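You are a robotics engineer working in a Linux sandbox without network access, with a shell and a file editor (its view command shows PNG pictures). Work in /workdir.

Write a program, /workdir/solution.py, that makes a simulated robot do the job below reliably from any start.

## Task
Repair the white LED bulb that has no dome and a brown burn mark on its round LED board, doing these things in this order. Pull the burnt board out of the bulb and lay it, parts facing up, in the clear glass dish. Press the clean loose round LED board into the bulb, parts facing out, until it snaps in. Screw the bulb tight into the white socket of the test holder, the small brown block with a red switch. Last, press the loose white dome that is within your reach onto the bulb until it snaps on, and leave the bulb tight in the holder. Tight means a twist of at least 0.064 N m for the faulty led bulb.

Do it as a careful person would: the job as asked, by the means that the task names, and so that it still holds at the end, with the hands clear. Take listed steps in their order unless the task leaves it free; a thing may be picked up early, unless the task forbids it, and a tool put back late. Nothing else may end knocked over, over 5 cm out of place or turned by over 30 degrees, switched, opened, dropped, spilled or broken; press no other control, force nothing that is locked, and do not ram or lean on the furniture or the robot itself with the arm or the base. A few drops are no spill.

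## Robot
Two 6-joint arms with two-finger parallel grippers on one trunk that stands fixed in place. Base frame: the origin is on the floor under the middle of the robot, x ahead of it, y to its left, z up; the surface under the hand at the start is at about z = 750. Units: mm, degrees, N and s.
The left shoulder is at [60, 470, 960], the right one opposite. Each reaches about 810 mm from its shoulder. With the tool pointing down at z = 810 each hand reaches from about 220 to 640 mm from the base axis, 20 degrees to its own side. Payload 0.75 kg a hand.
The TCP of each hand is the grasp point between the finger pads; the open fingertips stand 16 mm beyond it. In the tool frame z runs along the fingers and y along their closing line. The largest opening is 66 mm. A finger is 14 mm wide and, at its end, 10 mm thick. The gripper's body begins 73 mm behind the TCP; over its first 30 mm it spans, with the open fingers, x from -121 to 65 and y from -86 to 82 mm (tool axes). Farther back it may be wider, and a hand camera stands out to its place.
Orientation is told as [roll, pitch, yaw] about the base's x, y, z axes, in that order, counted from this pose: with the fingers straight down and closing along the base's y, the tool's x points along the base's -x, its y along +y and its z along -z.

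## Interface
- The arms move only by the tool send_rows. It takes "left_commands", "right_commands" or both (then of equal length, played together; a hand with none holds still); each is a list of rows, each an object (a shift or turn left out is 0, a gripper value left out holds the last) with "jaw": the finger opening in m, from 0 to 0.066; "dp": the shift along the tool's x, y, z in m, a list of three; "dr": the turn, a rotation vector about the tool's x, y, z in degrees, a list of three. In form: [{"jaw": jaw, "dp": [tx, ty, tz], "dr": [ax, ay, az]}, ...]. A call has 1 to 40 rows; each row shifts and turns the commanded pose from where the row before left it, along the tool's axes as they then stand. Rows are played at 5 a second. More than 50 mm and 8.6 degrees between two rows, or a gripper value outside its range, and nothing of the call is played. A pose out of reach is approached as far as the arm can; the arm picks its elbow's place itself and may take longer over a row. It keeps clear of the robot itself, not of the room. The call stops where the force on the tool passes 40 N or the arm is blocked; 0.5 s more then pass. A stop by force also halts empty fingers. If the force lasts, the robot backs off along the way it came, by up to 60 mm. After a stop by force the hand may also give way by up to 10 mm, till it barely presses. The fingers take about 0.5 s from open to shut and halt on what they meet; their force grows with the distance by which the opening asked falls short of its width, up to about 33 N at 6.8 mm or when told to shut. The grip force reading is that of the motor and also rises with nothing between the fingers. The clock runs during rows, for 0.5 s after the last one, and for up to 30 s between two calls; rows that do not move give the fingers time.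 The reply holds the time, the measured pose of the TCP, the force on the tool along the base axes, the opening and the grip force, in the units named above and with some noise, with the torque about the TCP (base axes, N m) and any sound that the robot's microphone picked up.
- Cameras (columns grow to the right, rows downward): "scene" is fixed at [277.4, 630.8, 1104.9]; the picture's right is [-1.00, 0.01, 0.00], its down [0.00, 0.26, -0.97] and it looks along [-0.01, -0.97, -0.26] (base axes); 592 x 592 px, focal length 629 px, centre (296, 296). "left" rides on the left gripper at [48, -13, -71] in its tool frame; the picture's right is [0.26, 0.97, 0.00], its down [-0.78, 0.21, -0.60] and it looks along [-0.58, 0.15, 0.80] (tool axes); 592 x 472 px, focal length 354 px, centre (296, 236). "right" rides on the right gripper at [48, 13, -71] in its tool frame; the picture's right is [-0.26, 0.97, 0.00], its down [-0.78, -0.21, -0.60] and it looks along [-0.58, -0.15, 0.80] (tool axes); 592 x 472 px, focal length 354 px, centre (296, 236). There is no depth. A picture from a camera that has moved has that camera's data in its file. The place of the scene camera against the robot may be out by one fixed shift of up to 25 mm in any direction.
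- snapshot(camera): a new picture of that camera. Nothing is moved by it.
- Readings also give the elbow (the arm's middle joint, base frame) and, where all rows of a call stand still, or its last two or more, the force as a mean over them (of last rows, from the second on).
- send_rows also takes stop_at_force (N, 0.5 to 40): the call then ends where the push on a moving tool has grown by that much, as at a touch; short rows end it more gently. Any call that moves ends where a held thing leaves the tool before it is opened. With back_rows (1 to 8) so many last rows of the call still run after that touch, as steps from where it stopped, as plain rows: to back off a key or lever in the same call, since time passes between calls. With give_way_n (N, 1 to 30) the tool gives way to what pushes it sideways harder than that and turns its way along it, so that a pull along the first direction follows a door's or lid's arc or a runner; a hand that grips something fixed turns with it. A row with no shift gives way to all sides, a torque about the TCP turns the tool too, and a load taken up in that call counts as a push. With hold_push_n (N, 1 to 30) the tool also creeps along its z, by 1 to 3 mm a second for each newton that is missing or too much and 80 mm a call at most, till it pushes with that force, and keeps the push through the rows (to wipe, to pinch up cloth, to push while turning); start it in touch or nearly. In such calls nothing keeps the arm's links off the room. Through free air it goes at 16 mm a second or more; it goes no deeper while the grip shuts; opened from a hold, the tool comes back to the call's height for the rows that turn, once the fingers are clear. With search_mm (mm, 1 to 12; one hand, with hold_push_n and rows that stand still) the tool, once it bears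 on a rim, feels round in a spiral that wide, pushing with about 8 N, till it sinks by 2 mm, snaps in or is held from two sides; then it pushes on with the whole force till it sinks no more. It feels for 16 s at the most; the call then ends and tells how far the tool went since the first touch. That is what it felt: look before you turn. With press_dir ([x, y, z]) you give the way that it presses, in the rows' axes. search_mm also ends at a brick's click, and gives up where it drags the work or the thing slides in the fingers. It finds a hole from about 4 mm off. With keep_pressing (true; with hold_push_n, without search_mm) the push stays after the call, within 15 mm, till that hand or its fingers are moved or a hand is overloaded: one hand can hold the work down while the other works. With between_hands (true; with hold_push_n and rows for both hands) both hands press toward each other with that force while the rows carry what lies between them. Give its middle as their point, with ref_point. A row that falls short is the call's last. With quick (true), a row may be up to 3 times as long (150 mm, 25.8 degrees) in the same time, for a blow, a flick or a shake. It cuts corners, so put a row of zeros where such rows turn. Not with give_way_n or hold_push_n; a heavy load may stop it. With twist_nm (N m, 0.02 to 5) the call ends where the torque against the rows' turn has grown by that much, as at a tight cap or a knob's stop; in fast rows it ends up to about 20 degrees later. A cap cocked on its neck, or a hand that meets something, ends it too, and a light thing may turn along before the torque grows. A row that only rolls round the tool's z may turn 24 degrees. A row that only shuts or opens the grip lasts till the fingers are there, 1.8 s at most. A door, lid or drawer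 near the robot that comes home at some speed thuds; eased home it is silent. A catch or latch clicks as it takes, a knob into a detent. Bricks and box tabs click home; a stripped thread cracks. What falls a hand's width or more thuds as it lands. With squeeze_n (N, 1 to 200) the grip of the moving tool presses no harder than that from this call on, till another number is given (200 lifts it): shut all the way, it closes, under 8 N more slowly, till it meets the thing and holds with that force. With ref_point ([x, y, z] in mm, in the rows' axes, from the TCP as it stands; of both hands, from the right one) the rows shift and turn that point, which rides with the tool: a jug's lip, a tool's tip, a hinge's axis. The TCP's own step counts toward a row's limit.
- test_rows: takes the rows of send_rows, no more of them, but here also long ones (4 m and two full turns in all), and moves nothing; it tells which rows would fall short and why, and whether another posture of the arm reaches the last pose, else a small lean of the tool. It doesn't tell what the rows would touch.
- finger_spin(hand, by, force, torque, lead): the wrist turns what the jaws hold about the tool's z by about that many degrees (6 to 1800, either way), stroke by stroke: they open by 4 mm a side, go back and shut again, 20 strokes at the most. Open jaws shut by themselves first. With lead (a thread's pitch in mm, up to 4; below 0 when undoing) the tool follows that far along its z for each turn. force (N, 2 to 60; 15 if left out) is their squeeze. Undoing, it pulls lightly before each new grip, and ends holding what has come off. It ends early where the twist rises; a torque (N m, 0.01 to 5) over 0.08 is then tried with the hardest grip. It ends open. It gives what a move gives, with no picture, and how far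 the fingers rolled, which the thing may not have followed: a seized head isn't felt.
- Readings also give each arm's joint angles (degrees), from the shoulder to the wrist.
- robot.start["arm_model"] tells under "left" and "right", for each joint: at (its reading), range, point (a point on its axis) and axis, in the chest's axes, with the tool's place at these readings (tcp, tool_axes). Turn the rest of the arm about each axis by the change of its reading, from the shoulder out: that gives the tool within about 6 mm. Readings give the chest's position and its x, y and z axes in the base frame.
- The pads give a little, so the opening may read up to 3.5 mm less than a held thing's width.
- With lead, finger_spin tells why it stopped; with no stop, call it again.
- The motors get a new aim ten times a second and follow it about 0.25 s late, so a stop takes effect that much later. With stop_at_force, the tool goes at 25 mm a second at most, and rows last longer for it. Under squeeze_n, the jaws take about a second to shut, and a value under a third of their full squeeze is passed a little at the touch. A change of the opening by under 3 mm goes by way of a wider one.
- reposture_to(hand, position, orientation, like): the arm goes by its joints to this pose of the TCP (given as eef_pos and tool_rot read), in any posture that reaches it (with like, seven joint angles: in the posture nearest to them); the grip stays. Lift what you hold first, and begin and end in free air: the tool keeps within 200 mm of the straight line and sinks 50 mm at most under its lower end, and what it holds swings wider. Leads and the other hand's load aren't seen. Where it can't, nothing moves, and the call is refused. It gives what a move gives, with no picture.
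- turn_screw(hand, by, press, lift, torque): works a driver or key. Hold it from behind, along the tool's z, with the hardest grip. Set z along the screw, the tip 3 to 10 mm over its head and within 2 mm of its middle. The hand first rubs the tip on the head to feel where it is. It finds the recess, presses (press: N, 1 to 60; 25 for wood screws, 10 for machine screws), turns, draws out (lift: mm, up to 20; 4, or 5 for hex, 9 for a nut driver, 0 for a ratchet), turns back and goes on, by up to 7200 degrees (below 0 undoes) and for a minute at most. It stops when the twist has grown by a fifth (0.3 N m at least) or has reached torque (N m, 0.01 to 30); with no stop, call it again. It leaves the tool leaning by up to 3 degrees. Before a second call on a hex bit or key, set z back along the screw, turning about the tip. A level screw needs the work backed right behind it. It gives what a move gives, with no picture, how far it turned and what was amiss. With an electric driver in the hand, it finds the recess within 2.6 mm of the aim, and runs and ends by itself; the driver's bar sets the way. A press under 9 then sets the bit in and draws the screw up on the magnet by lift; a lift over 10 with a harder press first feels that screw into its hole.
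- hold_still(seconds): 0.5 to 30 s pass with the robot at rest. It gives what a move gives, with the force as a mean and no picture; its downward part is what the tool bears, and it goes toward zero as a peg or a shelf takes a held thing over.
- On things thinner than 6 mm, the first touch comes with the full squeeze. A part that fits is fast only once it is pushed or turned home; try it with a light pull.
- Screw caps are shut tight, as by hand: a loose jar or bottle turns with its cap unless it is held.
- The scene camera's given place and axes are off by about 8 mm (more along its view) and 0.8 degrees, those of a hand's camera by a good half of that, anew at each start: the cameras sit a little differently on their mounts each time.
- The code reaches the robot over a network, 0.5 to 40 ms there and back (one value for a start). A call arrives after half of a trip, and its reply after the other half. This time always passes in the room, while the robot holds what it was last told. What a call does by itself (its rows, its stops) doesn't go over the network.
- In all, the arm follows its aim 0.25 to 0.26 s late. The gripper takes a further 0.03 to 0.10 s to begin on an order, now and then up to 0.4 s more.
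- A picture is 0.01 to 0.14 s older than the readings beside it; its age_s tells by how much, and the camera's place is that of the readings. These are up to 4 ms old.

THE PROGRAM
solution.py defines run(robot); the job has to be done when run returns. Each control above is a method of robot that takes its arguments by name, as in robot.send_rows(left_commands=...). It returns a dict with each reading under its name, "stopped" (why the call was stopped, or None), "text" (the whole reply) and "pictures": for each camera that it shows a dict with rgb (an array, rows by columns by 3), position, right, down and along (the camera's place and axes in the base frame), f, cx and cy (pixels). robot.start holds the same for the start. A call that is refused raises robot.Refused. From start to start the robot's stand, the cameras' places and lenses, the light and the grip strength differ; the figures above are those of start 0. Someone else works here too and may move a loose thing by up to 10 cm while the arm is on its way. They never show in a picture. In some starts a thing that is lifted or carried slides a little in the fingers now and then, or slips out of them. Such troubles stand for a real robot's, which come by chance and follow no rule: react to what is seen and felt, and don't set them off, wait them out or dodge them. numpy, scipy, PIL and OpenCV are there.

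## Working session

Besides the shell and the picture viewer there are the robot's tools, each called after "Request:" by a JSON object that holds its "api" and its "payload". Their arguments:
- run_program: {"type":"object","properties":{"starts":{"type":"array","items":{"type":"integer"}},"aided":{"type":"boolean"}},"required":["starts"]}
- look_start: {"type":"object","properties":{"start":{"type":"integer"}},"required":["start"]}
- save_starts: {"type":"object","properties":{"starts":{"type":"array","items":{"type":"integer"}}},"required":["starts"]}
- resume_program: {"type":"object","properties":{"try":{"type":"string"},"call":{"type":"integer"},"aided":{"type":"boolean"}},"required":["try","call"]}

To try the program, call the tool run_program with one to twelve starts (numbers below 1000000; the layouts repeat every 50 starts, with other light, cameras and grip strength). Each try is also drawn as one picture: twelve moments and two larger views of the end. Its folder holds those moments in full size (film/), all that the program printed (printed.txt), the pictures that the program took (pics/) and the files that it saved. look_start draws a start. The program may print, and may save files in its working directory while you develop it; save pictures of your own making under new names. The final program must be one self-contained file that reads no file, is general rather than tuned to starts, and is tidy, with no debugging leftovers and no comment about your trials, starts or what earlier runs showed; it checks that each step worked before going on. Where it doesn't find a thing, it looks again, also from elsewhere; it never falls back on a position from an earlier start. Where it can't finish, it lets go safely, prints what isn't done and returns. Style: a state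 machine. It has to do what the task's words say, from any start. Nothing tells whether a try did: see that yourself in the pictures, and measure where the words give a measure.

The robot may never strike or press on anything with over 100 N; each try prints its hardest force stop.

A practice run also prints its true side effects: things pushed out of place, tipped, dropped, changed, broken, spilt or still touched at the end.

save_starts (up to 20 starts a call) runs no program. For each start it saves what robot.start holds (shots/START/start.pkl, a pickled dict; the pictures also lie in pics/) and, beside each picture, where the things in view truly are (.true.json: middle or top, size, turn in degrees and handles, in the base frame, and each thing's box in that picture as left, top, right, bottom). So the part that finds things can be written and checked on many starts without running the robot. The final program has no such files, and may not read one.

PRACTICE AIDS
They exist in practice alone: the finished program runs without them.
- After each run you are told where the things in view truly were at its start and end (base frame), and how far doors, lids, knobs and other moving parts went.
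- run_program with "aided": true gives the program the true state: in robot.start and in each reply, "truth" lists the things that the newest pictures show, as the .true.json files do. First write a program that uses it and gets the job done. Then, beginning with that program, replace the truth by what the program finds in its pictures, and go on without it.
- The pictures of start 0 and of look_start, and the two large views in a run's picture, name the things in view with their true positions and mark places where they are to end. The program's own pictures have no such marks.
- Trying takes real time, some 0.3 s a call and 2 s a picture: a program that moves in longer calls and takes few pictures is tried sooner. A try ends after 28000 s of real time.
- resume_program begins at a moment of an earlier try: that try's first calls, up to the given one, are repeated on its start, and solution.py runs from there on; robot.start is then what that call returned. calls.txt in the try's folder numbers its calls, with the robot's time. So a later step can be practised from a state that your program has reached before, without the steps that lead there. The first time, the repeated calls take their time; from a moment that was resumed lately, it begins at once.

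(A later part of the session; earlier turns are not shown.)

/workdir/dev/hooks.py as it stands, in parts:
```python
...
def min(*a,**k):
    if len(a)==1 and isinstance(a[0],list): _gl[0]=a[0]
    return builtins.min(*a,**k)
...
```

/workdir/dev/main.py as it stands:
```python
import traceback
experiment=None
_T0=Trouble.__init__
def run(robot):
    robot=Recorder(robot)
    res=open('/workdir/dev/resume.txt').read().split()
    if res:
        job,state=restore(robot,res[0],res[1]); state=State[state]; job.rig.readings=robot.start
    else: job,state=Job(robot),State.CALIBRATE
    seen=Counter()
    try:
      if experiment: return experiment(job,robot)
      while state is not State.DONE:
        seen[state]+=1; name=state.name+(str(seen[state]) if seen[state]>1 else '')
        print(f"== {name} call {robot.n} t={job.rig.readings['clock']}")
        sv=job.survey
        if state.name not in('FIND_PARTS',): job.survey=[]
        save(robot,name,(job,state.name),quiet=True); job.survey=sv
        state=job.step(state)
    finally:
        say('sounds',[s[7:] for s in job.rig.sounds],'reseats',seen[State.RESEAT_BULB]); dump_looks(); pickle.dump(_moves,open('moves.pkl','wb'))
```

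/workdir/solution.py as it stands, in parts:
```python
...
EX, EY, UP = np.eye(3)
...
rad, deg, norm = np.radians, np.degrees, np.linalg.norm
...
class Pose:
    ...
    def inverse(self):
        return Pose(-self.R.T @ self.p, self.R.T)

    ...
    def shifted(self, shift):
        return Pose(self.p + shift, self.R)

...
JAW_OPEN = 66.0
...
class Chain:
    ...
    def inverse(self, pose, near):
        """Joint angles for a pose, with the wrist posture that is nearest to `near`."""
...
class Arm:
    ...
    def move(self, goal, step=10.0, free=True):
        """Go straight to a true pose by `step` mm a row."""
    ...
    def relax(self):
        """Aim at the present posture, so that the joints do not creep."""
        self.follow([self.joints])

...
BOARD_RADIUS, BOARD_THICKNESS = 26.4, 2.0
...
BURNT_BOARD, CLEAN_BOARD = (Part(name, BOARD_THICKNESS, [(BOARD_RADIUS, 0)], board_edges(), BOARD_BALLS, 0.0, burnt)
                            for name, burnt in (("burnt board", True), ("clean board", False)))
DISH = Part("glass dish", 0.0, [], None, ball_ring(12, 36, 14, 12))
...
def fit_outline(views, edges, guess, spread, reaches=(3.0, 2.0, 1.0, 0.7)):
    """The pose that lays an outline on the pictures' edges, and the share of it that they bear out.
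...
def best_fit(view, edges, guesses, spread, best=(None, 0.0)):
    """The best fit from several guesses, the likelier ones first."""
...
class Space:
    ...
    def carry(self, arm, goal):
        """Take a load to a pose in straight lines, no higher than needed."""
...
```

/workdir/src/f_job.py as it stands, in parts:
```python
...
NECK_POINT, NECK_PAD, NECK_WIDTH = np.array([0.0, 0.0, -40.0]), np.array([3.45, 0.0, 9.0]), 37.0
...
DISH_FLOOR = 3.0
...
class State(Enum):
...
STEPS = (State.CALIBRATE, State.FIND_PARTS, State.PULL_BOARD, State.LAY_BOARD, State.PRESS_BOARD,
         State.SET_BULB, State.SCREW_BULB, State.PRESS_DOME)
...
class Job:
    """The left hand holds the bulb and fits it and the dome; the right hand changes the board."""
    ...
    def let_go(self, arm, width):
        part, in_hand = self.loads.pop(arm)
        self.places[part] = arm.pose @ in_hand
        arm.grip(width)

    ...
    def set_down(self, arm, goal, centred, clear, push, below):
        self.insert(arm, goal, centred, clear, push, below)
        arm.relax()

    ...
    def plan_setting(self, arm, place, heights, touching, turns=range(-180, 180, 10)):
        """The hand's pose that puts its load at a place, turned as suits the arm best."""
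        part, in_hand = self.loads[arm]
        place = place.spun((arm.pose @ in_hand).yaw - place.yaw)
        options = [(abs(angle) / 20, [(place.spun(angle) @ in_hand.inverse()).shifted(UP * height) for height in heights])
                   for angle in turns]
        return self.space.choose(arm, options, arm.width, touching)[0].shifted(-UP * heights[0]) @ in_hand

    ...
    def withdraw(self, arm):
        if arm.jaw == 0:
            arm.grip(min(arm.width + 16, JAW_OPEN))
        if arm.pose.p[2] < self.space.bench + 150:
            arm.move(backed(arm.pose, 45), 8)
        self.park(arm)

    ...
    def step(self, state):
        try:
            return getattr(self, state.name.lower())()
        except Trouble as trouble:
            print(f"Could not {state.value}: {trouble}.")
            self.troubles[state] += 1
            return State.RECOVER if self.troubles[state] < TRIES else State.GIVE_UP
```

```bash
cd /workdir; head -c 29000 src/f_job.py
```

```text
# ---------------------------------------------------------------------------
# The job
# ---------------------------------------------------------------------------
# Poses of the left hand as x, y, z, roll, pitch, yaw; the right hand's are their mirror images.
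PARKED = (280, 380, 1000, 0, 0, 0)
SURVEY = [(290, 170, 1010, 0, 22, 0), (340, 30, 960, -15, 18, 25), (400, 120, 930, 0, -5, -20),
          (330, 90, 920, 25, 10, -60), (380, 220, 950, -25, 20, 40), (330, 150, 900, -10, 5, 65),
          (390, 60, 900, -35, 0, -10), (400, 200, 990, 10, 25, -35), (300, 230, 930, 0, 0, 0),
          (400, 140, 890, -20, -25, 10)]
CLOSE_UP, BETWEEN_FINGERS, BESIDE_FINGERS = 150.0, (0.0, -0.25), (0.52, -0.47)
SEARCH_DISTANCE = 300.0
SEARCH_OFFSETS = [(0, 0), (0, 90), (0, -90), (-80, 0), (80, 0), (0, 190), (0, -190)]
PINCH_JAW, PINCH_HEIGHT = 24.0, 3.0
NECK_POINT, NECK_PAD, NECK_WIDTH = np.array([0.0, 0.0, -40.0]), np.array([3.45, 0.0, 9.0]), 37.0
DOME_GRIP_HEIGHT = 5.0
DISH_FLOOR = 3.0
BULB_SET_IN, BULB_SCREWED_IN, BULB_SUNK = 19.0, 24.0, 29.0
STROKE, SCREW_SQUEEZE, END_TWIST, TIGHT = 130.0, 12, 0.2, 0.064
ASIDE = np.vstack([np.zeros(3), 0.8 * circle(4)])
TRIES = 4


class State(Enum):
    CALIBRATE = "calibrate the arms"
    FIND_PARTS = "find the parts"
    HOLD_BULB = "take hold of the bulb"
    PULL_BOARD = "pull the burnt board out of the bulb"
    PICK_BURNT = "pick up the burnt board"
    LAY_BOARD = "lay the burnt board in the dish"
    PICK_CLEAN = "pick up the clean board"
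    PRESS_BOARD = "press the clean board into the bulb"
    SET_BULB = "set the bulb in the socket"
    RESEAT_BULB = "set the bulb straight in the socket"
    SCREW_BULB = "screw the bulb tight"
    PICK_DOME = "pick up the dome"
    PRESS_DOME = "press the dome onto the bulb"
    RECOVER = "take stock after a trouble"
    GIVE_UP = "let go and report"
    DONE = "finish"


STEPS = (State.CALIBRATE, State.FIND_PARTS, State.PULL_BOARD, State.LAY_BOARD, State.PRESS_BOARD,
         State.SET_BULB, State.SCREW_BULB, State.PRESS_DOME)


def preset(arm, values):
    x, y, z, roll, pitch, yaw = values
    side = -arm.chain.mirror
    axes = Rotation.from_euler("xyz", [side * roll, pitch, side * yaw], degrees=True).as_matrix()
    return Pose(np.array([x, side * y, z], float), axes @ TOOL_DOWN)


def holding(axes, pad, point):
    """The tool's pose that brings a point of its frame to a point in the room."""
    return Pose(point - axes @ pad, axes)


def backed(pose, distance):
    return pose.shifted(-distance * pose.R[:, 2])


def expect(condition, complaint):
    if not condition:
        raise Trouble(complaint)


class Job:
    """The left hand holds the bulb and fits it and the dome; the right hand changes the board."""

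    def __init__(self, robot):
        self.rig = Rig(robot)
        self.left, self.right = Arm(self.rig, "left"), Arm(self.rig, "right")
        self.space = Space([self.left, self.right])
        self.places, self.loads = self.space.places, self.space.loads
        self.survey = []
        self.least_width = {}
        self.done, self.troubles = set(), Counter()
        self.over_bulb = self.screwing = None

    # -- looking -------------------------------------------------------------
    def look(self, arm):
        arm.rest()
        view = arm.look()
        if arm in self.loads:
            part, in_hand = self.loads[arm]
            balls = placed(part.balls, in_hand)
            ways = unit(np.array([way for way in product((-1, 0, 1), repeat=3) if any(way)]))
            view.cover = np.vstack([balls[:, :3] + balls[:, 3:] * way for way in ways])
        return view

    def look_at(self, arm, point, distance, slope=BETWEEN_FINGERS):
        options = []
        for side, lean in product(range(0, 360, 20), (-20, 0, 20)):
            pose = arm.viewpoint(point, tool_axes(side, lean), distance, slope)
            options.append((abs(lean) / 10 + arm.pose.gap(pose)[1] / 25, [pose]))
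        self.space.travel(arm, self.space.choose(arm, options, arm.width)[0])
        return self.look(arm)

    def search(self, arm, part, around, z):
        """Look for a part from high up, round a place and farther out."""
        views = []
        for offset in SEARCH_OFFSETS:
            point = np.r_[around[:2] + offset, z]
            try:
                views.append(self.look_at(arm, point, SEARCH_DISTANCE,
                                          BESIDE_FINGERS if arm in self.loads else BETWEEN_FINGERS))
            except Stopped:
                raise
            except Trouble:
                continue
            found = detect(part, views[-1:], z) or detect(part, views, z)
            if found:
                return found
        raise Trouble(f"the {part.name} is not to be seen")

    def inspect(self, arm, part, plan):
        """Look at a part from close by till it is where it is expected. `plan` gives (viewpoint, grasp)."""
        z = self.places[part].p[2]
        for _ in range(5):
            expected = self.places[part]
            viewpoint, grasp = plan(expected)
            self.space.travel(arm, viewpoint)
            found = detect(part, [self.look(arm)], z)
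            self.places[part] = found or self.search(arm, part, expected.p, z)
            if found and norm(found.p - expected.p) < 10 and (part.face is None or found.gap(expected)[1] < 12):
                return grasp.shifted(found.p - expected.p)
        raise Trouble(f"the {part.name} does not stay in one place")

    def check_load(self, arm):
        """Measure how the held part lies between the fingers."""
        part, in_hand = self.loads[arm]
        arm.rest()
        found, support = track(part, arm.look(), arm.pose @ in_hand)
        expect(support > 0.45, f"the {part.name} does not show in the hand")
        self.loads[arm] = (part, arm.pose.inverse() @ found)
        return self.loads[arm][1]

    # -- handling ------------------------------------------------------------
    def park(self, arm):
        self.space.travel(arm, preset(arm, PARKED))

    def take(self, arm, part, place, widths, squeeze=200):
        arm.grip(0, squeeze)
        expect(widths[0] < arm.width < widths[1], f"the fingers did not close on the {part.name}")
        self.least_width[arm] = widths[0]
        self.loads[arm] = (part, arm.pose.inverse() @ place)
        self.places.pop(part, None)

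    def let_go(self, arm, width):
        part, in_hand = self.loads.pop(arm)
        self.places[part] = arm.pose @ in_hand
        arm.grip(width)

    def insert(self, arm, goal, centred, clear, push, below, sound=None):
        """Lower a load to its seat while it is centred, till a sound is heard or the hand presses on it.

        It is free of the seat from `clear` mm up. There the aim may run `push` mm ahead of it,
        and it may go `below` mm too deep.
        """
        since, point = len(self.rig.sounds), self.loads[arm][1].p
        offset, pressed, bias = arm.pose.place(point) - goal.place(point), 0.0, arm.bias
        for _ in range(60):
            print(f"   {offset} pressed {pressed:.1f} F {arm.reading('ft_force')} ang {arm.pose.gap(goal)[1]:.1f}")
            stalled = pressed > (push if offset[2] < 3 else max(push, 10))
            if stalled or offset[2] < -below or (sound and self.rig.heard(sound, since)):
                break
            astray = norm(offset[:2]) / centred
            ready = astray < 1 + 0.3 * abs(offset[2] - clear) + pressed / 20
            down = (1.5 if pressed < 6 and abs(offset[2] - clear) < 6 else 3.0) * ready
            arm.nudge(np.r_[-0.7 * offset[:2] * (astray > 0.4), -down], goal.R)
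            before, offset = offset, arm.pose.place(point) - goal.place(point)
            pressed = max(0.0, pressed + down + offset[2] - before[2])
        arm.bias = bias

    def set_down(self, arm, goal, centred, clear, push, below):
        self.insert(arm, goal, centred, clear, push, below)
        arm.relax()

    def snap_in(self, arm, seat, height, opening):
        """Press the load into its seat and let go. Where it catches on the rim, try again a little aside."""
        part = self.loads[arm][0]
        for aside in ASIDE:
            since = len(self.rig.sounds)
            self.insert(arm, self.hover(arm, seat.shifted(aside), height), 0.7, 4, 24, 4, "snap")
            if self.rig.heard("snap", since):
                self.let_go(arm, opening)
                arm.relax()
                arm.move(arm.pose.shifted(UP * 35), 7)
                self.places[part] = seat
                expect(not self.rig.heard("pop", since), f"the {part.name} came loose again")
                return
        raise Trouble(f"the {part.name} does not snap in")

    def plan_pinch(self, part, place):
        """Viewpoint and grasp for the capacitor of a board, with the fingers clear of the inductor."""
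        face = place @ Pose(part.face * UP)
        across = deg(bearing(INDUCTOR - CAPACITOR))
        options = []
        for flip, skewed, lean in product((0, 180), (0, -12, 12, -22, 22), (-20, -10, 0, 10, 18, 26, 34, 42)):
            axes = face.R @ tool_axes(across + flip + skewed, lean)
            grasp = holding(axes, FINGERTIP, face.place(CAPACITOR + UP * (PINCH_HEIGHT + abs(lean) / 25)))
            viewpoint = self.right.viewpoint(face.p, axes, CLOSE_UP, BETWEEN_FINGERS)
            options.append((abs(skewed) / 8 + abs(lean - 26) / 3, [viewpoint, grasp, grasp.shifted(UP * 35)]))
        return self.space.choose(self.right, options, PINCH_JAW, (part, BULB, DISH)[:1 + 2 * (part is BULB)])[:2]

    def pinch(self, grasp, part, face):
        self.right.jaw = PINCH_JAW
        self.right.move(grasp.shifted(UP * 16), 12)
        self.right.settle(grasp.shifted(UP * 16), 1.5, 3)
        self.right.descend(grasp)
        self.take(self.right, part, face, (4.5, 9.5))

    def pick_board(self, part):
        self.right.jaw = JAW_OPEN
        grasp = self.inspect(self.right, part, lambda place: self.plan_pinch(part, place))
        self.pinch(grasp, part, self.places[part])
        self.right.move(grasp.shifted(UP * 35), 7)
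        self.check_load(self.right)

    def plan_setting(self, arm, place, heights, touching, turns=range(-180, 180, 10)):
        """The hand's pose that puts its load at a place, turned as suits the arm best."""
        part, in_hand = self.loads[arm]
        place = place.spun((arm.pose @ in_hand).yaw - place.yaw)
        options = [(abs(angle) / 20, [(place.spun(angle) @ in_hand.inverse()).shifted(UP * height) for height in heights])
                   for angle in turns]
        return self.space.choose(arm, options, arm.width, touching)[0].shifted(-UP * heights[0]) @ in_hand

    def hover(self, arm, place, height):
        """Hold the load steady over a place, as it now lies in the hand. Returns the pose that sets it there."""
        for _ in range(3):
            before = self.loads[arm][1]
            goal = place @ before.inverse()
            arm.move(goal.shifted(UP * height))
            arm.settle(goal.shifted(UP * height), 1.5, 2.5)
            if norm(self.check_load(arm).p - before.p) < 0.7:
                break
        return place @ self.loads[arm][1].inverse()

    # -- states --------------------------------------------------------------
    def calibrate(self):
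        self.survey = []
        self.left.swing(self.left.solve(preset(self.left, PARKED)))
        for arm in (self.right, self.left):
            for values in SURVEY:
                arm.swing(arm.solve(preset(arm, values)))
                self.survey.append(self.look(arm))
            arm.swing(arm.solve(preset(arm, PARKED)))
        self.space.bench = Calibration([self.left, self.right], self.survey).bench
        self.done.add(State.CALIBRATE)
        return State.FIND_PARTS

    def find_parts(self):
        seekers = {SOCKET: self.left, BULB: self.right, DOME: self.left, CLEAN_BOARD: self.right, DISH: self.right}
        for part in seekers:
            found = detect(part, self.survey, self.space.bench + part.level)
            if found:
                self.places[part] = found
        for part, arm in seekers.items():
            if part not in self.places:
                around = preset(arm, (350, 90, 0, 0, 0, 0)).p
                self.places[part] = self.search(arm, part, around, self.space.bench + part.level)
                self.park(arm)
        self.screwing = self.plan_screwing()
        found = recognise(SOCKET, [self.look_into_socket()], self.places[SOCKET])
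        expect(found, "the socket does not show from close by")
        self.places[SOCKET] = Pose(found.p)
        self.done.add(State.FIND_PARTS)
        self.park(self.left)
        return State.HOLD_BULB

    def hold_bulb(self):
        left, right = self.left, self.right
        left.jaw = right.jaw = JAW_OPEN
        pinch = self.inspect(right, BULB, lambda place: self.plan_pinch(BULB, place))
        bulb, self.over_bulb = self.places[BULB], right.pose
        options = []
        for side, lean in product(range(30, 220, 6), (66, 58, 50)):
            grasp = holding(tool_axes(side, lean), NECK_PAD, bulb.place(NECK_POINT))
            options.append((abs(side - 120) / 20 + abs(lean - 66) / 2,
                            [grasp, backed(grasp, 25), backed(grasp, 50).shifted(UP * 10)]))
        grasp, _, standoff = self.space.choose(left, options, JAW_OPEN, (BULB,), pinch)
        self.space.travel(left, standoff)
        for goal in (backed(grasp, 40), grasp):
            left.move(goal, 8)
            left.settle(goal)
            found = recognise(BULB, [self.look(right)], bulb)
            expect(found and norm(found.p - bulb.p) < 2, "the bulb has moved")
        self.take(left, BULB, bulb, (NECK_WIDTH - 4, NECK_WIDTH + 4))
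        left.relax()
        self.measure_bulb(BULB.edges, 2.0)
        return self.next_state()

    def held_bulb(self):
        return self.left.pose @ self.loads[self.left][1]

    def measure_bulb(self, edges, slide=0.4):
        """See from above how the held bulb has swung about its neck."""
        self.right.jaw = JAW_OPEN
        if self.right.pose.gap(self.over_bulb)[0] > 15:
            self.space.travel(self.right, self.over_bulb)
        view, neck = self.look(self.right), self.held_bulb() @ Pose(NECK_POINT)
        found, support = fit_outline([view], edges - np.r_[NECK_POINT, [0] * 6], neck, np.r_[[slide] * 3, 3, 3, 3])
        found = found @ Pose(-NECK_POINT)
        free, fs = fit_outline([view], edges, found, np.array([2, 2, 2, 4, 4, 3]))
        print('  bulb', found.p, deg(found.R[:2, 2]), 'sup %.2f' % support, 'free', free.p - found.p, deg(free.R[:2, 2]), 'before', deg(neck.R[:2, 2]), tr(self.rig.robot, 'faulty led bulb'))
        expect(support > 0.5 and found.tilt < 10, "the bulb does not stand upright in the hand")
        self.loads[self.left] = (BULB, self.left.pose.inverse() @ found)
        return view

    def pull_board(self):
        right, since = self.right, len(self.rig.sounds)
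        grasp = self.plan_pinch(BULB, self.held_bulb())[1]
        self.pinch(grasp, BURNT_BOARD, self.held_bulb() @ Pose(BULB.face * UP))
        for height in (3, 6, 9, 13, 17):
            if not self.rig.heard("pop", since):
                right.move(grasp.shifted(UP * height), 30, free=False)
        right.move(grasp.shifted(UP * 35), 6)
        self.check_load(right)
        self.done.add(State.PULL_BOARD)
        return State.LAY_BOARD

    def pick_burnt(self):
        self.pick_board(BURNT_BOARD)
        return State.LAY_BOARD

    def lay_board(self):
        right = self.right
        for _ in range(3):
            dish = self.places[DISH]
            board = self.plan_setting(right, Pose(dish.p + UP * (DISH_FLOOR + BOARD_THICKNESS)), (0, 65), (DISH,))
            self.space.carry(right, (board @ self.loads[right][1].inverse()).shifted(UP * 65))
            found = find_dish([self.look(right)], dish.p[2], dish.p)
            if found and norm(found.p - dish.p) < 8:
                break
            self.places[DISH] = found or self.search(right, DISH, dish.p, dish.p[2])
        else:
            raise Trouble("the glass dish does not stay in one place")
        goal = self.hover(right, board, 35)
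        right.move(goal.shifted(UP * 8), 6)
        right.relax()
        self.set_down(right, goal, 3, 0, 6, 5)
        self.let_go(right, PINCH_JAW)
        right.move(right.pose.shifted(UP * 35), 7)
        right.jaw = JAW_OPEN
        view = self.look_at(right, board.p, 210)
        found = detect(BURNT_BOARD, [view], board.p[2], np.array([3, 3, 2, 4, 4, 2]))
        dish = detect(DISH, [view], self.space.bench)
        expect(found and dish and norm((found.p - dish.p)[:2]) < 15, "the burnt board does not lie in the dish")
        self.places[BURNT_BOARD] = found
        self.done.add(State.LAY_BOARD)
        return State.PICK_CLEAN

    def pick_clean(self):
        self.measure_bulb(RIM_EDGES)
        self.pick_board(CLEAN_BOARD)
        return State.PRESS_BOARD

    def press_board(self):
        right = self.right
        seat = self.plan_setting(right, self.held_bulb() @ Pose(BULB.face * UP), (0, 30), (BULB,))
        self.space.carry(right, (seat @ self.loads[right][1].inverse()).shifted(UP * 25))
        self.snap_in(right, seat, 10, PINCH_JAW)
        self.done.add(State.PRESS_BOARD)
        del self.places[CLEAN_BOARD]
        view = self.measure_bulb(RIM_EDGES)
        found = recognise(BULB, [view], self.held_bulb(), np.array([0.5, 0.5, 0.5, 0.5, 0.5, 2]))
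        expect(found, "the clean board does not sit in the bulb")
        self.loads[self.left] = (BULB, self.left.pose.inverse() @ self.held_bulb().spun(found.yaw - self.held_bulb().yaw))
        self.park(right)
        return State.SET_BULB

    def set_bulb(self):
        left = self.left
        left.move(left.pose.shifted(UP * 30), 6)
        bulb = self.plan_setting(left, Pose(self.set_in()), (0, BULB_SET_IN + 30), (SOCKET,))
        goal = bulb @ self.loads[left][1].inverse()
        self.space.carry(left, goal.shifted(UP * (BULB_SET_IN + 20)))
        left.move(goal.shifted(UP * (BULB_SET_IN + 8)), 8)
        left.settle(goal.shifted(UP * (BULB_SET_IN + 8)), 1.5, 2.5)
        self.set_down(left, goal, 0.8, BULB_SET_IN - 2, 2.5, 4)
        print('  depth', goal.p[2] - left.pose.p[2], tr(self.rig.robot, 'faulty led bulb'))
        expect(left.pose.p[2] - goal.p[2] < 6, "the bulb does not go into the socket")
        self.let_go(left, JAW_OPEN)
        self.done.add(State.SET_BULB)
        left.move(backed(left.pose, 55), 8)
        return State.SCREW_BULB

    def set_in(self):
        """Where the bulb's rim is when its thread has just caught."""
        return self.places[SOCKET].p + UP * (BULB_HEIGHT - BULB_SET_IN)

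    def plan_screwing(self):
        """The hand's pose round the bulb's rim at the start of a stroke."""
        rim = self.set_in()
        toward_shoulder = unit(np.cross(UP, self.left.chain.shoulder - rim))
        options = []
        for lean, side in product((0, 2, 4, 6, 8, 10, 12), range(80, 200, 10)):
            grasp = Pose(rim, turn(toward_shoulder * rad(lean)) @ tool_axes(side))
            options.append((lean * 1.5, [grasp.spun(angle) for angle in np.linspace(0, STROKE, 5)]
                            + [backed(grasp, 25)]))
        return self.space.choose(self.left, options, JAW_OPEN, (BULB, SOCKET))[0]

    def look_into_socket(self):
        """Always from the same posture, so that the arm's errors cancel between the pictures."""
        left, viewpoint = self.left, backed(self.screwing, 30)
        left.jaw = JAW_OPEN
        if left.pose.gap(self.screwing)[0] > 45:
            self.space.travel(left, backed(viewpoint, 30).shifted(unit(left.chain.shoulder - viewpoint.p) * 15))
        left.move(viewpoint, 10)
        return self.look(left)

    def see_bulb(self):
        """Measure the bulb in the socket. Returns by how many degrees it has turned clockwise."""
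        bulb = self.places[BULB]
        found = recognise(BULB, [self.look(self.left)], bulb, np.array([2, 2, 2, 0.5, 0.5, 2]))
        expect(found, "the bulb does not show in the socket")
        self.places[BULB] = found
        return -deg(wrap(rad(found.yaw - bulb.yaw)))

    def reach_for_bulb(self):
        """Find the bulb in the socket and bring the open fingers round its rim. Returns that grasp."""
        left = self.left
        self.places[BULB] = Pose(self.set_in())
        found = bulb_near(self.look_into_socket(), self.set_in())
        expect(found, "the bulb does not show in the socket")
        print('  in socket', found.p - self.set_in(), deg(found.R[:2, 2]), tr(self.rig.robot, 'faulty led bulb'))
        self.places[BULB] = found
        grasp = Pose(found.p - 2 * UP, self.screwing.R)
        left.move(backed(grasp, 24), 10)
        left.settle(backed(grasp, 24), 1.2, 3)
        left.move(grasp, 5)
        return grasp

    def thread_has_caught(self):
        offset = self.places[BULB].p - self.places[SOCKET].p
        return norm(offset[:2]) < 3 and BULB_HEIGHT - offset[2] < BULB_SUNK - 2.5

    def reseat_bulb(self):
        left = self.left
        grasp = self.reach_for_bulb()
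        left.settle(grasp, 1.0, 2)
        self.take(left, BULB, self.places[BULB], (2 * BULB_RADIUS - 6, 2 * BULB_RADIUS + 2), SCREW_SQUEEZE)
        seat = Pose(self.set_in()).spun(self.held_bulb().yaw)
        left.move(left.pose.shifted(UP * (seat.p[2] + 9 - self.held_bulb().p[2])), 4, free=False)
        self.set_down(left, self.hover(left, seat, 9), 0.7, 3, 5, 1.5)
        self.let_go(left, JAW_OPEN)
        return State.SCREW_BULB

    def stroke(self, grasp):
        """Turn the bulb by one stroke. Returns the twist at which it held, or 0 if it ran freely."""
        left = self.left
        left.settle(grasp, 1.0, 2)
        left.roll(4, 4)
        free, twist = left.twist, 0.0
        left.grip(0, SCREW_SQUEEZE)
        expect(left.width > 2 * BULB_RADIUS - 6, "the fingers did not close on the bulb")
        try:
            left.roll(STROKE - 22, 8, twist_nm=END_TWIST)
        except Stopped:
            left.roll(12, 4)
            twist = left.twist - free
        left.jaw = JAW_OPEN
        left.roll(14, 3.5)  # Opening while it still turns, the hand cannot drag the bulb back.
        return twist

    def screw_bulb(self):
        left = self.left
        grasp = self.reach_for_bulb()
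        if not self.thread_has_caught():
            return State.RESEAT_BULB
        for _ in range(10):
            twist = self.stroke(grasp)
            turned = self.see_bulb()
            left.roll(deg(wrap(left.solve(grasp)[5] - left.joints[5])), 22)
            left.swing(left.solve(grasp))
            print(f"stroke: the bulb turned {turned:.0f} degrees, twist {twist:.2f} N m", self.rig.robot.T.get('faulty led bulb', {}).get('yaw'))
            if twist > 2 * TIGHT and abs(turned) < 8:
                break
        else:
            raise Trouble("the bulb does not come tight")
        found = bulb_near(self.look_into_socket(), self.set_in())
        expect(found, "the bulb does not show in the socket")
        self.places[BULB] = Pose(found.p)
        print('  tight', found.p - self.set_in(), tr(self.rig.robot, 'faulty led bulb'))
        expect(self.thread_has_caught() and self.set_in()[2] - found.p[2] > 2.5, "the bulb sticks before it is home")
        self.done.add(State.SCREW_BULB)
        return State.PICK_DOME

    def pick_dome(self):
        left, bulb = self.left, self.places[BULB]
        left.jaw = JAW_OPEN
        options = []
        for lean, side in product((0, -6, 6, -12, 12, -18, 18), range(0, 360, 10)):
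            goal = holding(tool_axes(side, lean), FINGERTIP, bulb.p + UP * DOME_GRIP_HEIGHT)
            options.append((abs(lean) / 3, [goal, goal.shifted(UP * 25)]))
        on_bulb = self.space.choose(left, options, JAW_OPEN, (BULB, SOCKET))[0]

        def plan(dome):
            options = []
            for angle in range(-180, 180, 10):
                axes = turn(UP * rad(angle)) @ on_bulb.R
                grasp = holding(axes, FINGERTIP, dome.p + UP * DOME_GRIP_HEIGHT)
                viewpoint = left.viewpoint(dome.p + UP * 12, axes, CLOSE_UP + 10, BETWEEN_FINGERS)
                options.append((abs(angle) / 20, [viewpoint, grasp, grasp.shifted(UP * 35)]))
            return self.space.choose(left, options, JAW_OPEN, (DOME,))[:2]

        grasp = self.inspect(left, DOME, plan)
        left.move(grasp.shifted(UP * 28), 10)
        left.settle(grasp.shifted(UP * 28), 1.0, 3)
        left.descend(grasp)
        self.take(left, DOME, Pose(self.places[DOME].p), (2 * DOME_RADIUS - 9, 2 * DOME_RADIUS + 2), 20)
        left.move(grasp.shifted(UP * 35), 7)
        self.check_load(left)
        return State.PRESS_DOME

    def press_dome(self):
        left, bulb = self.left, self.places[BULB]
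        seat = self.plan_setting(left, bulb, (0, 25), (BULB, SOCKET))
        self.space.carry(left, (seat @ self.loads[left][1].inverse()).shifted(UP * 18))
        self.snap_in(left, seat, 15, JAW_OPEN)
        found, support = fit_outline([self.look(left)], dome_edges, seat, np.array([2, 2, 1, 1, 1, 0.01]))
        print('  dome', found.p - seat.p, round(support, 2))
        expect(support > 0.35 and norm(found.p - seat.p) < 4, "the dome does not sit on the bulb")
        self.done.add(State.PRESS_DOME)
        self.park(left)
        return State.DONE

    def recover(self):
        """Notice what the hands have lost, and bring them into free air."""
        for arm in (self.right, self.left):
            arm.rest()
            if arm in self.loads and arm.width < self.least_width[arm]:
                part, in_hand = self.loads.pop(arm)
                self.places[part] = Pose(np.r_[arm.pose.place(in_hand.p)[:2], self.space.bench + part.level])
                print(f"The {part.name} has slipped out of the {arm.hand} hand.")
            if arm not in self.loads:
                self.withdraw(arm)
            elif State.PRESS_BOARD in self.done or arm is self.right:
                arm.move(arm.pose.shifted(UP * 25), 6)
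        return self.next_state()

    def withdraw(self, arm):
        if arm.jaw == 0:
            arm.grip(min(arm.width + 16, JAW_OPEN))
        if arm.pose.p[2] < self.space.bench + 150:
            arm.move(backed(arm.pose, 45), 8)
        self.park(arm)

    def give_up(self):
        for state in STEPS:
            if state not in self.done:
                print(f"Not done: {state.value}.")
        return State.DONE

    # -- the machine ---------------------------------------------------------
    def next_state(self):
        """Where the job goes on, told from what is done and what the hands hold."""
        step = next((state for state in STEPS if state not in self.done), State.DONE)
        if step in (State.PULL_BOARD, State.PRESS_BOARD, State.SET_BULB) and not self.space.holds(self.left, BULB):
            return State.HOLD_BULB
        needs = {State.LAY_BOARD: (self.right, BURNT_BOARD, State.PICK_BURNT),
                 State.PRESS_BOARD: (self.right, CLEAN_BOARD, State.PICK_CLEAN),
                 State.PRESS_DOME: (self.left, DOME, State.PICK_DOME)}
        if step in needs and not self.space.holds(*needs[step][:2]):
            return needs[step][2]
        return step

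    def step(self, state):
        try:
            return getattr(self, state.name.lower())()
        except Trouble as trouble:
            print(f"Could not {state.value}: {trouble}.")
            self.troubles[state] += 1
            return State.RECOVER if self.troubles[state] < TRIES else State.GIVE_UP
```

```bash
cd /workdir; tail -c +29001 src/f_job.py
```

```text
(no output)
```

```bash
cd /workdir; cat dev/rec.py; echo ------; cat dev/hooks.py; echo -----; cat dev/off.py; echo ----; cat lg.sh; cat rep.py
```

```text
# ---- development recorder
import pickle, os, glob, sys
np.set_printoptions(precision=1, suppress=True, linewidth=220)
class Recorder:
    def __init__(s, robot): s.r=robot; s.start=robot.start; s.Refused=robot.Refused; s.n=0; s.T={t['name']:t for t in robot.start.get('truth',[])}; s.verbose=False
    def __getattr__(s, n):
        def f(**k):
            s.n+=1
            r=getattr(s.r,n)(**k); s.T.update({t['name']:t for t in r.get('truth',[])})
            open('replies.txt','a').write(f"#{s.n} {n} { {a:(b if not a.endswith('commands') else len(b)) for a,b in k.items()} }\n{r.get('text','')}\n")
            return r
        return f
class P_(pickle.Pickler):
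    def persistent_id(s,o):
        if isinstance(o,Recorder): return 'robot'
        if isinstance(o,Part): return next(k for k,v in globals().items() if v is o)
        if isinstance(o,type) and globals().get(o.__name__) is o and o.__module__==Pose.__module__: return o.__name__
def save(robot,name,obj,quiet=False):
    with open(f'{name}.pkl','wb') as f: P_(f).dump((robot.n,robot.T,obj))
    if not quiet: print('saved',name,'at call',robot.n)
def restore(robot,run,name):
    class U_(pickle.Unpickler):
        def persistent_load(s,i): return robot if i=='robot' else globals()[i]
    robot.n,robot.T,obj=U_(open(glob.glob(f'/workdir/runs/{run}*/{name}.pkl')[0],'rb')).load()
    return obj
def tr(robot,*names):
    return ' '.join(f"{n.split()[0][:3]}{n.split()[-1]}={robot.T[n]['centre']} t{robot.T[n].get('tilt')} y{robot.T[n].get('yaw')}" for n in names if n in robot.T)
def dump_views(views,table,T,name='views.pkl'):
    pickle.dump(dict(table=table,T=T,views=[dict(rgb=v.rgb,f=v.f,centre=v.centre,camera=(v.camera.p,v.camera.R),mount=(v.arm.mount.p,v.arm.mount.R),hand=v.arm.hand,joints=v.joints,width=v.width) for v in views]),open(name,'wb'))
import builtins
def print(*a):
    with open('log.txt','a') as f: builtins.print(*a,file=f)
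    if str(a[0]).startswith(('Could not','Not done','The ')): builtins.print(*a)
def say(*a): print(*a); builtins.print(*a)
------
def _hook(cls,name,after):
    f=getattr(cls,name)
    def g(self,*a,**k):
        r=f(self,*a,**k); after(self,r,*a,**k); return r
    setattr(cls,name,g)
def _desc(P): 
    z=-P.R[:,2]; return f"{P.p} side {deg(bearing(P.R[:,0])):.0f} lean {deg(np.arccos(z[2])):.0f}>{deg(bearing(z)):.0f}"
import builtins
_gl=[0]
def min(*a,**k):
    if len(a)==1 and isinstance(a[0],list): _gl[0]=a[0]
    return builtins.min(*a,**k)
def _chosen(s,r,arm,o,w,t=(),oa=None):
    g=[(s.clearance(arm,p,w,t,oa),int(np.argmin(_gl[0])),i) for i,p in enumerate(r)]; g=builtins.min(g)
    print('  choose',arm.hand,_desc(r[0]),'gap %.0f term %d pose %d'%g,'q',deg(arm.solve(r[0])).round())
_hook(Space,'choose',_chosen)
_cl=Job.check_load
def _check(s,arm):
    b=s.loads[arm][1]; r=_cl(s,arm); d=b.inverse()@r
    print('  load',d.p,deg(turn_vector(d.R)),'w',arm.width,'sup',round(_last[0],2)); return r
Job.check_load=_check
_last=[0]; _tr=track
def track(*a):
    r=_tr(*a); _last[0]=r[1]; return r
_st=Arm.descend
def _settle(s,goal,*a,**k):
    n=s.rig.robot.n; _st(s,goal,*a,**k); n=s.rig.robot.n-n
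    print('  descend',s.hand,n,goal.place(FINGERTIP)-s.pose.place(FINGERTIP),'elbow',round(deg(s.joints[2])),'bias',(100*deg(s.bias)).round())
Arm.descend=_settle
_al=Arm.look
_views=[]
def _look(s,*a,**k):
    v=_al(s,*a,**k); _views.append((s.rig.robot.n,v,dict(s.rig.robot.T))); return v
Arm.look=_look
def dump_looks():
    pickle.dump([dict(n=n,T=T,f=v.f,centre=v.centre,camera=(v.camera.p,v.camera.R),mount=(v.arm.mount.p,v.arm.mount.R),hand=v.arm.hand,joints=v.joints,width=v.width,cover=v.cover) for n,v,T in _views],open('looks.pkl','wb'))
_moves=[]
_ac=Arm.call
def _call(s,control,**k):
    b=s.read_joints(); t=s.rig.readings['clock']
    try: _ac(s,control,**k)
    finally:
        if control=='reposture_to': c=Pose(np.array(k['position']),Rotation.from_euler('xyz',k['orientation'],degrees=True).as_matrix()@TOOL_DOWN)
        else: c=s.command
        a=s.read_joints(); _moves.append((s.rig.robot.n,s.hand,control,len(k.get(s.hand+'_commands',[])),b,s.chain.inverse(c,a),a,s.rig.readings['clock']-t,s.reading('ft_force'),s.reading('moment')))
Arm.call=_call
-----
# offline helpers
import pickle, glob, time, sys
import numpy as np
np.set_printoptions(precision=2, suppress=True, linewidth=220)
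src=''.join(open(f).read() for f in sorted(glob.glob('/workdir/src/[a-z]_*.py')))
open('/tmp/lib.py','w').write(src)
sys.path.insert(0,'/tmp')
from lib import *
class Fake:
    class Refused(Exception): pass
    def __init__(s,run):
        s.d=pickle.load(open(glob.glob(f'/workdir/runs/{run}*/log.pkl')[0],'rb')); s.start=s.d['start']; s.log=s.d['log']; s.cur=None
    def snapshot(s,camera): return s.cur
def load(run):
    f=Fake(run); rig=Rig(f); A={h:Arm(rig,h) for h in('left','right')}; views=[]
    T={t['name']:t for t in f.start.get('truth',[])}
    for n,k,r in f.log:
        T.update({t['name']:t for t in r.get('truth',[])})
        if n=='snapshot':
            if k['camera']=='scene': continue
            f.cur=r; v=A[k['camera']].look(); v.truth={t['name']:t for t in r.get('truth',[])}; views.append(v)
        elif 'left_eef_pos' in r: rig.readings=r
    return f,A,views,T
class FArm:
    pass
def loadv(run):
    d=pickle.load(open(glob.glob(f'/workdir/runs/{run}*/views.pkl')[0],'rb')); V=[]
    for x in d['views']:
        a=FArm(); a.mount=Pose(*x['mount']); a.hand=x['hand']
        v=View(x['rgb'],x['f'],x['centre'],Pose(*x['camera']),a,x['joints'],x['width']); v.name=x.get('name'); V.append(v)
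    return d,V
def rect(v,c,half,res,R=np.eye(3)):
    g=np.arange(-half,half,res)+res/2
    P=c+(g[None,:,None]*R[:,0]-g[:,None,None]*R[:,1])
    m=v.project(P).astype(np.float32)
    return cv2.remap(v.rgb,m[...,0],m[...,1],cv2.INTER_CUBIC)
def sheet(ims,cols,name='v/m.png'):
    ims=list(ims)
    while len(ims)%cols: ims.append(ims[0]*0)
    cv2.imwrite('/workdir/'+name,np.vstack([np.hstack(ims[i:i+cols]) for i in range(0,len(ims),cols)])[...,::-1])
def grid(im,half,res,step=5):
    im=im.copy(); n=im.shape[0]
    for k in range(-int(half//step),int(half//step)+1):
        p=int(round(n/2+k*step/res)); col=(255,0,0) if k==0 else (0,200,0)
        if 0<=p<n: im[p,::3]=col; im[::3,p]=col
    return im
def zoom(v,c,half,size,curves=(),gamma=1):
    u=v.project(c); s=size/(2*half); o=np.round(u-half).astype(int)
    im=cv2.warpAffine(v.rgb,np.array([[s,0,(-o[0]+.5)*s-.5],[0,s,(-o[1]+.5)*s-.5]]),(size,size),flags=cv2.INTER_CUBIC)
    im=(255*(im/255.)**gamma).astype(np.uint8)
    for P in curves:
        for p in (v.project(P)-o+.5)*s-.5: cv2.circle(im,tuple(np.round(p).astype(int)),1,(255,0,0),-1)
    return im
def looks(run):
    """views of a run by my call number"""
    d=glob.glob(f'/workdir/runs/{run}*')[0]; L=pickle.load(open(d+'/looks.pkl','rb'))
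    fs=sorted(glob.glob(d+'/pics/*.png'),key=lambda f:int(f.split('/')[-1].split('_')[0])); fs=[f for f in fs if not f.split('/')[-1].startswith('000')][-len(L):]
    V={}
    for x,f in zip(L,fs):
        a=FArm(); a.mount=Pose(*x['mount']); a.hand=x['hand']
        v=View(cv2.imread(f)[...,::-1].copy(),x['f'],x['centre'],Pose(*x['camera']),a,x['joints'],x['width'],x['cover']); v.T=x['T']; v.file=f; V[x['n']]=v
    return V
def masked(v):
    im=v.rgb.copy(); m=finger_mask(v,4); im[m]=im[m]*0.6+np.array([100,0,0]); return im
----
#!/bin/bash
# compact log of a run
cat /workdir/runs/$1*/log.txt | sed -n "/== ${2:-}/,\$p" | grep -v 'File\|\^\^\|^    [a-z]' | grep -v "${3:-XXXX}" | cut -c1-170 | awk '/^   \[/{split($0,a,"]"); sub(/ *\[ */,"",a[1]); n=split(a[1],b," "); printf "%s(%.1f) ", b[n], sqrt(b[1]^2+b[2]^2); f=1; next} {if(f)print ""; f=0; print}'
import sys,re,glob
t=open(glob.glob(f'/workdir/runs/{sys.argv[1]}*')[0]+'/replies.txt').read()
a,b=int(sys.argv[2]),int(sys.argv[3]); keys=sys.argv[4].split(',')
for blk in re.split(r'(?m)^#',t)[1:]:
    n=int(blk.split()[0])
    if a<=n<=b:
        L=blk.splitlines(); head=L[0].split()[1][:6]
        print(n,head,' '.join(l.split(': ',1)[1].replace(' ','') for k in keys for l in L if l.startswith(k)),' '.join(l for l in L if l.startswith(('heard','stopped'))))
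```

```bash
cd /workdir; ./lg.sh 049_start19 | cut -c1-220 | head -80
```

```text
== CALIBRATE call 0 t=0.0
== FIND_PARTS call 65 t=53.2
  choose left [590.4 205.1 852.8] side 130 lean 10>153 gap 20 term 4 pose 0 q [-27.  60.  42.  -0.  68.  23.]
== HOLD_BULB call 70 t=81.9
  choose right [425.9 -26.5 880.2] side -72 lean 26>-72 gap 64 term 7 pose 1 q [ 43.  53.  53.  26.  65. -75.]
  choose left [412.2   9.1 788.9] side 114 lean 66>114 gap 10 term 2 pose 0 q [-47.  56.  94.  29. -38. -16.]
  descend left 0 [-0.2  0.9 -0.2] elbow 103 bias [  7.   8.  11.  31. -36. -42.]
  descend left 3 [-0.1  0.3 -0.8] elbow 94 bias [ -1.   8. -14.  -8.   2.  -5.]
  bulb [416.8   3.1 822.5] [0.2 0.3] sup 0.79 free [ 0. -0.  0.] [0.2 0.3] before [-0.  0.] faubulb=[421.0, 0.0, 787.0] t0 y-90.0
== PULL_BOARD call 91 t=101.1
  choose right [430.7 -34.1 876. ] side -71 lean 34>-71 gap 25 term 2 pose 1 q [ 39.  53.  57.  36.  62. -85.]
  descend right 0 [-0.5 -0.9 -0. ] elbow 58 bias [ -1.  13.   6.  61.   3. -39.]
  descend right 8 [1.  0.3 1.4] elbow 59 bias [ -1.  13. -19.  36.  16.  -4.]
  load [ 0.5 -0.3  1.3] [ 0.4  0.1 -0.3] w 6.8 sup 0.73
== LAY_BOARD call 106 t=113.7
  choose right [ 407.4 -204.4  771.6] side -71 lean 34>-71 gap 49 term 8 pose 0 q [  23.   47.   93.   48.   49. -122.]
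  descend right 2 [-0.4 -0.7 -0.9] elbow 93 bias [-1. 24. 30. 11. -3. -3.]
  load [ 0.   0.  -0.1] [ 0.1 -0.1  0.1] w 6.8 sup 0.84
5.1(1.6) 4.9(1.2) 2.8(0.4) 1.2(1.0) 1.3(1.5) 1.3(1.4) 1.3(1.4) 1.2(1.3) 
  choose right [ 417.  -221.9  876.7] side -80 lean 0>-180 gap 86 term 10 pose 0 q [ 35.  33.  84.   0.  63. -65.]
== PICK_CLEAN call 130 t=137.2
  bulb [416.8   3.  823. ] [-1.   1.5] sup 0.28 free [ 0.5 -1.3  2.3] [-1.7 -0.3] before [0.1 0.3] faubulb=[423.0, -1.0, 790.0] t2 y-90.0
Could not pick up the clean board: the bulb does not stand upright in the hand.
== RECOVER call 133 t=139.9
== PICK_CLEAN2 call 138 t=145.9
  bulb [416.8   3.1 823.1] [-1.   1.6] sup 0.29 free [ 0.5 -1.3  2.4] [-1.5 -0.5] before [0.  0.3] faubulb=[423.0, -1.0, 790.0] t2 y-90.0
Could not pick up the clean board: the bulb does not stand upright in the hand.
== RECOVER2 call 142 t=149.3
== PICK_CLEAN3 call 147 t=155.4
  bulb [417.2   2.9 823.1] [-0.5  1.5] sup 0.23 free [ 0.2 -1.5  2.4] [-1.5 -0.5] before [0.  0.3] faubulb=[423.0, -1.0, 790.0] t2 y-90.0
Could not pick up the clean board: the bulb does not stand upright in the hand.
== RECOVER3 call 151 t=158.8
== PICK_CLEAN4 call 156 t=164.9
  bulb [416.8   2.9 823.1] [-1.   1.4] sup 0.24 free [ 0.3 -1.1  2.2] [-1.7 -0.4] before [0.  0.3] faubulb=[423.0, -1.0, 790.0] t1 y-90.0
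Could not pick up the clean board: the bulb does not stand upright in the hand.
== GIVE_UP call 160 t=168.4
Not done: press the clean board into the bulb.
Not done: set the bulb in the socket.
Not done: screw the bulb tight.
Not done: press the dome onto the bulb.
sounds ['pop'] reseats 0
```

```bash
cd /workdir; python3 rep.py 049_start19 84 133 left_eef,left_tool,left_width,left_ft | cut -c1-150; grep -n "faulty led bulb" runs/049_start19/replies.txt | head -3
```

```text
84 send_r [414.8,4.8,795.9] [-0.4,-68.0,-65.2] 65.8 [-4.8,4.8,1.2] 
85 send_r [415.4,4.2,798.5] [-0.7,-68.8,-65.0] 65.8 [-4.8,4.6,3.0] 
86 send_r [416.1,4.5,798.6] [-0.8,-68.8,-64.8] 65.8 [-4.2,2.2,2.4] 
87 snapsh  
88 send_r [416.6,4.5,798.8] [-0.7,-68.8,-64.8] 39.2 [-2.7,1.9,1.4] 
89 send_r [416.7,4.4,798.9] [-0.7,-68.8,-64.9] 39.2 [-5.5,5.1,1.1] 
90 send_r [416.8,4.3,799.0] [-0.6,-68.8,-64.9] 39.2 [-5.6,5.0,1.5] 
91 snapsh  
92 send_r [417.0,4.1,799.3] [-0.6,-68.8,-64.9] 39.2 [-4.4,4.1,1.6] 
93 send_r [417.1,4.0,799.3] [-0.6,-68.9,-65.0] 39.2 [-4.1,4.0,0.9] 
94 send_r [417.2,3.8,799.4] [-0.5,-68.9,-65.0] 39.2 [-3.5,4.1,0.9] 
95 send_r [417.2,3.7,799.5] [-0.5,-68.9,-65.0] 39.2 [-3.7,1.7,2.4] 
96 send_r [417.3,3.6,799.6] [-0.5,-68.9,-65.0] 39.2 [-2.0,2.9,1.1] 
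97 send_r [417.4,3.6,799.6] [-0.5,-68.9,-65.0] 39.2 [-2.6,3.1,-0.3] 
98 send_r [417.4,3.5,799.7] [-0.5,-68.9,-65.0] 39.2 [-2.9,2.5,0.9] 
99 send_r [417.5,3.5,799.7] [-0.3,-68.9,-65.2] 39.2 [-1.7,3.8,-0.3] 
100 send_r [417.6,3.6,799.6] [-0.2,-68.9,-65.3] 39.2 [-2.4,1.9,0.1] 
101 send_r [418.0,4.3,799.2] [0.0,-68.8,-65.5] 39.2 [-2.0,1.9,-1.3] 
102 send_r [418.4,4.9,798.4] [-0.4,-68.6,-65.0] 37.6 [-1.0,2.1,0.6] 
103 send_r [417.4,4.1,798.4] [-0.4,-68.6,-65.0] 37.5 [-0.5,2.5,1.2] heard: pop
104 send_r [417.5,4.0,798.6] [-0.3,-68.7,-65.1] 37.5 [-1.2,0.8,1.3] 
105 send_r [417.5,3.9,798.7] [-0.3,-68.7,-65.2] 37.5 [-0.5,0.9,1.7] 
106 snapsh  
107 send_r [417.5,3.8,798.8] [-0.3,-68.8,-65.2] 37.5 [-0.2,0.0,0.0] 
108 send_r [417.6,3.8,798.9] [-0.3,-68.8,-65.2] 37.5 [0.0,0.2,1.8] 
109 snapsh  
110 send_r [417.6,3.7,799.0] [-0.3,-68.8,-65.2] 37.5 [-0.1,0.5,0.4] 
111 send_r [417.6,3.7,799.0] [-0.3,-68.8,-65.2] 37.5 [-0.6,1.2,-0.2] 
112 send_r [417.6,3.7,799.0] [-0.3,-68.8,-65.2] 37.5 [-0.5,0.3,-0.3] 
113 send_r [417.6,3.6,799.1] [-0.3,-68.8,-65.2] 37.5 [-0.8,0.8,0.7] 
114 send_r [417.6,3.6,799.1] [-0.3,-68.8,-65.2] 37.5 [-1.2,-0.4,0.6] 
115 snapsh  
116 send_r [417.7,3.6,799.2] [-0.3,-68.8,-65.2] 37.5 [0.7,0.1,0.0] 
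117 send_r [417.7,3.6,799.2] [-0.3,-68.8,-65.2] 37.5 [-0.5,-0.3,0.1] 
118 send_r [417.7,3.5,799.2] [-0.3,-68.8,-65.2] 37.5 [0.6,0.3,0.0] 
119 send_r [417.7,3.5,799.2] [-0.3,-68.8,-65.2] 37.5 [0.4,0.0,0.1] 
120 send_r [417.7,3.5,799.2] [-0.3,-68.9,-65.2] 37.5 [0.2,-0.4,-0.1] 
121 send_r [417.7,3.5,799.3] [-0.3,-68.9,-65.2] 37.5 [-0.3,0.2,-0.6] 
122 send_r [417.7,3.5,799.3] [-0.3,-68.9,-65.2] 37.5 [0.2,-0.3,-0.4] 
123 send_r [417.7,3.5,799.3] [-0.3,-68.9,-65.2] 37.5 [-0.5,0.1,0.2] 
124 send_r [417.7,3.5,799.3] [-0.3,-68.9,-65.2] 37.5 [0.8,0.2,0.5] 
125 send_r [417.7,3.5,799.3] [-0.3,-68.9,-65.2] 37.5 [0.2,0.2,-0.3] 
126 send_r [417.7,3.5,799.3] [-0.3,-68.9,-65.2] 37.5 [0.5,-0.3,-0.2] 
127 send_r [417.7,3.6,799.5] [-0.3,-68.9,-65.2] 37.5 [-0.1,0.5,-0.3] 
128 repost [417.7,3.5,799.5] [-0.3,-68.9,-65.2] 37.5 [0.6,0.8,0.4] 
129 send_r [417.7,3.5,799.5] [-0.3,-68.9,-65.2] 37.5 [0.7,-0.7,0.0] 
130 snapsh  
131 repost [417.7,3.5,799.5] [-0.3,-68.9,-65.2] 37.5 [0.2,0.5,0.1] 
132 send_r [417.7,3.5,799.5] [-0.3,-68.9,-65.2] 37.5 [0.9,-0.6,0.1] 
133 snapsh  
```

```bash
cd /workdir; cp -r src src_v3; python3 - <<'E'
import re
p='src/f_job.py'; s=open(p).read()
# debug lines become '#D' lines
s=re.sub(r'(?m)^( +)(print\(f"   \{offset\}.*|free, fs = .*|print\(\'  .*|print\(f"stroke:.*)$', r'\1#D \2', s)
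s=s.replace('''        found, support = fit_outline([view], edges - np.r_[NECK_POINT, [0] * 6], neck, np.r_[[slide] * 3, 3, 3, 3])
        found = found @ Pose(-NECK_POINT)
''','''        from_neck = edges - np.r_[NECK_POINT, [0] * 6]
        steady = fit_outline([view], from_neck, neck, np.r_[[slide] * 3, 3, 3, 3])
        slid = (neck.shifted(UP * height) for height in (0, 3, -3, 6))
        found, support = best_fit(view, from_neck, slid, np.array([1, 1, 2, 3, 3, 3]), steady)
        found = found @ Pose(-NECK_POINT)
''')
s=s.replace('"""See from above how the held bulb has swung about its neck."""','"""See from above how the held bulb has swung about its neck or slid along it."""')
s=s.replace('''    def give_up(self):
        for state in STEPS:
''','''    def put_away(self, arm):
        """Set a load down where it may safely stay."""
        part = self.loads[arm][0]
        home = self.in_dish() if part is BURNT_BOARD else self.homes[part]
        if norm((arm.pose @ self.loads[arm][1]).p - home.p) > 8:
            home = self.plan_setting(arm, home, (0, 30), (part, DISH))
            goal = home @ self.loads[arm][1].inverse()
            self.space.carry(arm, goal.shifted(UP * 30))
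            arm.move(goal.shifted(UP * 8), 6)
            arm.relax()
            self.set_down(arm, goal, 3, 0, 6, 5)
        self.let_go(arm, min(arm.width + 25, JAW_OPEN))

    def give_up(self):
        for arm in (self.right, self.left):
            with suppress(Trouble):
                if arm in self.loads:
                    self.put_away(arm)
                self.withdraw(arm)
        for state in STEPS:
''')
s=s.replace('''        self.least_width[arm] = widths[0]
''','''        self.least_width[arm] = widths[0]
        self.homes.setdefault(part, place)
''')
s=s.replace('self.least_width = {}','self.least_width, self.homes = {}, {}')
s=s.replace('''            board = self.plan_setting(right, Pose(dish.p + UP * (DISH_FLOOR + BOARD_THICKNESS)), (0, 65), (DISH,))
''','''            board = self.plan_setting(right, self.in_dish(), (0, 65), (DISH,))
''')
s=s.replace('''    def lay_board(self):
''','''    def in_dish(self):
        return Pose(self.places[DISH].p + UP * (DISH_FLOOR + BOARD_THICKNESS))

    def lay_board(self):
''')
s+='''

def run(robot):
    job, state = Job(robot), State.CALIBRATE
    while state is not State.DONE:
        state = job.step(state)
'''
open(p,'w').write(s)
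E
cat > mk.sh <<'E'
#!/bin/bash
echo "$1 $2" > /workdir/dev/resume.txt
(cat /workdir/src/[a-f]_*.py | sed 's/^\( *\)#D /\1/' | sed 's/^def run(robot):/def final_run(robot):/'; cat /workdir/dev/rec.py /workdir/dev/hooks.py /workdir/dev/main.py $3) > /workdir/solution.py
python3 -m pyflakes /workdir/solution.py 2>/dev/null || python3 -m py_compile /workdir/solution.py
[ -n "$1" ] && grep -h "== $2 " /workdir/runs/$1*/log.txt /workdir/runs/$1*/printed.txt 2>/dev/null
true
E
cat > final.sh <<'E'
#!/bin/bash
cat /workdir/src/[a-f]_*.py | grep -v '^ *#D ' > /workdir/solution.py
python3 -m py_compile /workdir/solution.py; python3 -m pyflakes /workdir/solution.py 2>/dev/null; wc -l /workdir/solution.py
E
chmod +x final.sh; grep -n "#D" src/*.py | cut -c1-120; ./final.sh; grep -n "print" solution.py
```

```text
src/f_job.py:166:            #D print(f"   {offset} pressed {pressed:.1f} F {arm.reading('ft_force')} ang {arm.pose.gap(
src/f_job.py:310:        #D free, fs = fit_outline([view], edges, found, np.array([2, 2, 2, 4, 4, 3]))
src/f_job.py:311:        #D print('  bulb', found.p, deg(found.R[:2, 2]), 'sup %.2f' % support, 'free', free.p - found.p
src/f_job.py:390:        #D print('  depth', goal.p[2] - left.pose.p[2], tr(self.rig.robot, 'faulty led bulb'))
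src/f_job.py:435:        #D print('  in socket', found.p - self.set_in(), deg(found.R[:2, 2]), tr(self.rig.robot, 'fault
src/f_job.py:485:            #D print(f"stroke: the bulb turned {turned:.0f} degrees, twist {twist:.2f} N m", self.rig.r
src/f_job.py:493:        #D print('  tight', found.p - self.set_in(), tr(self.rig.robot, 'faulty led bulb'))
src/f_job.py:531:        #D print('  dome', found.p - seat.p, round(support, 2))
1650 /workdir/solution.py
1587:                print(f"The {part.name} has slipped out of the {arm.hand} hand.")
1622:                print(f"Not done: {state.value}.")
1642:            print(f"Could not {state.value}: {trouble}.")
```

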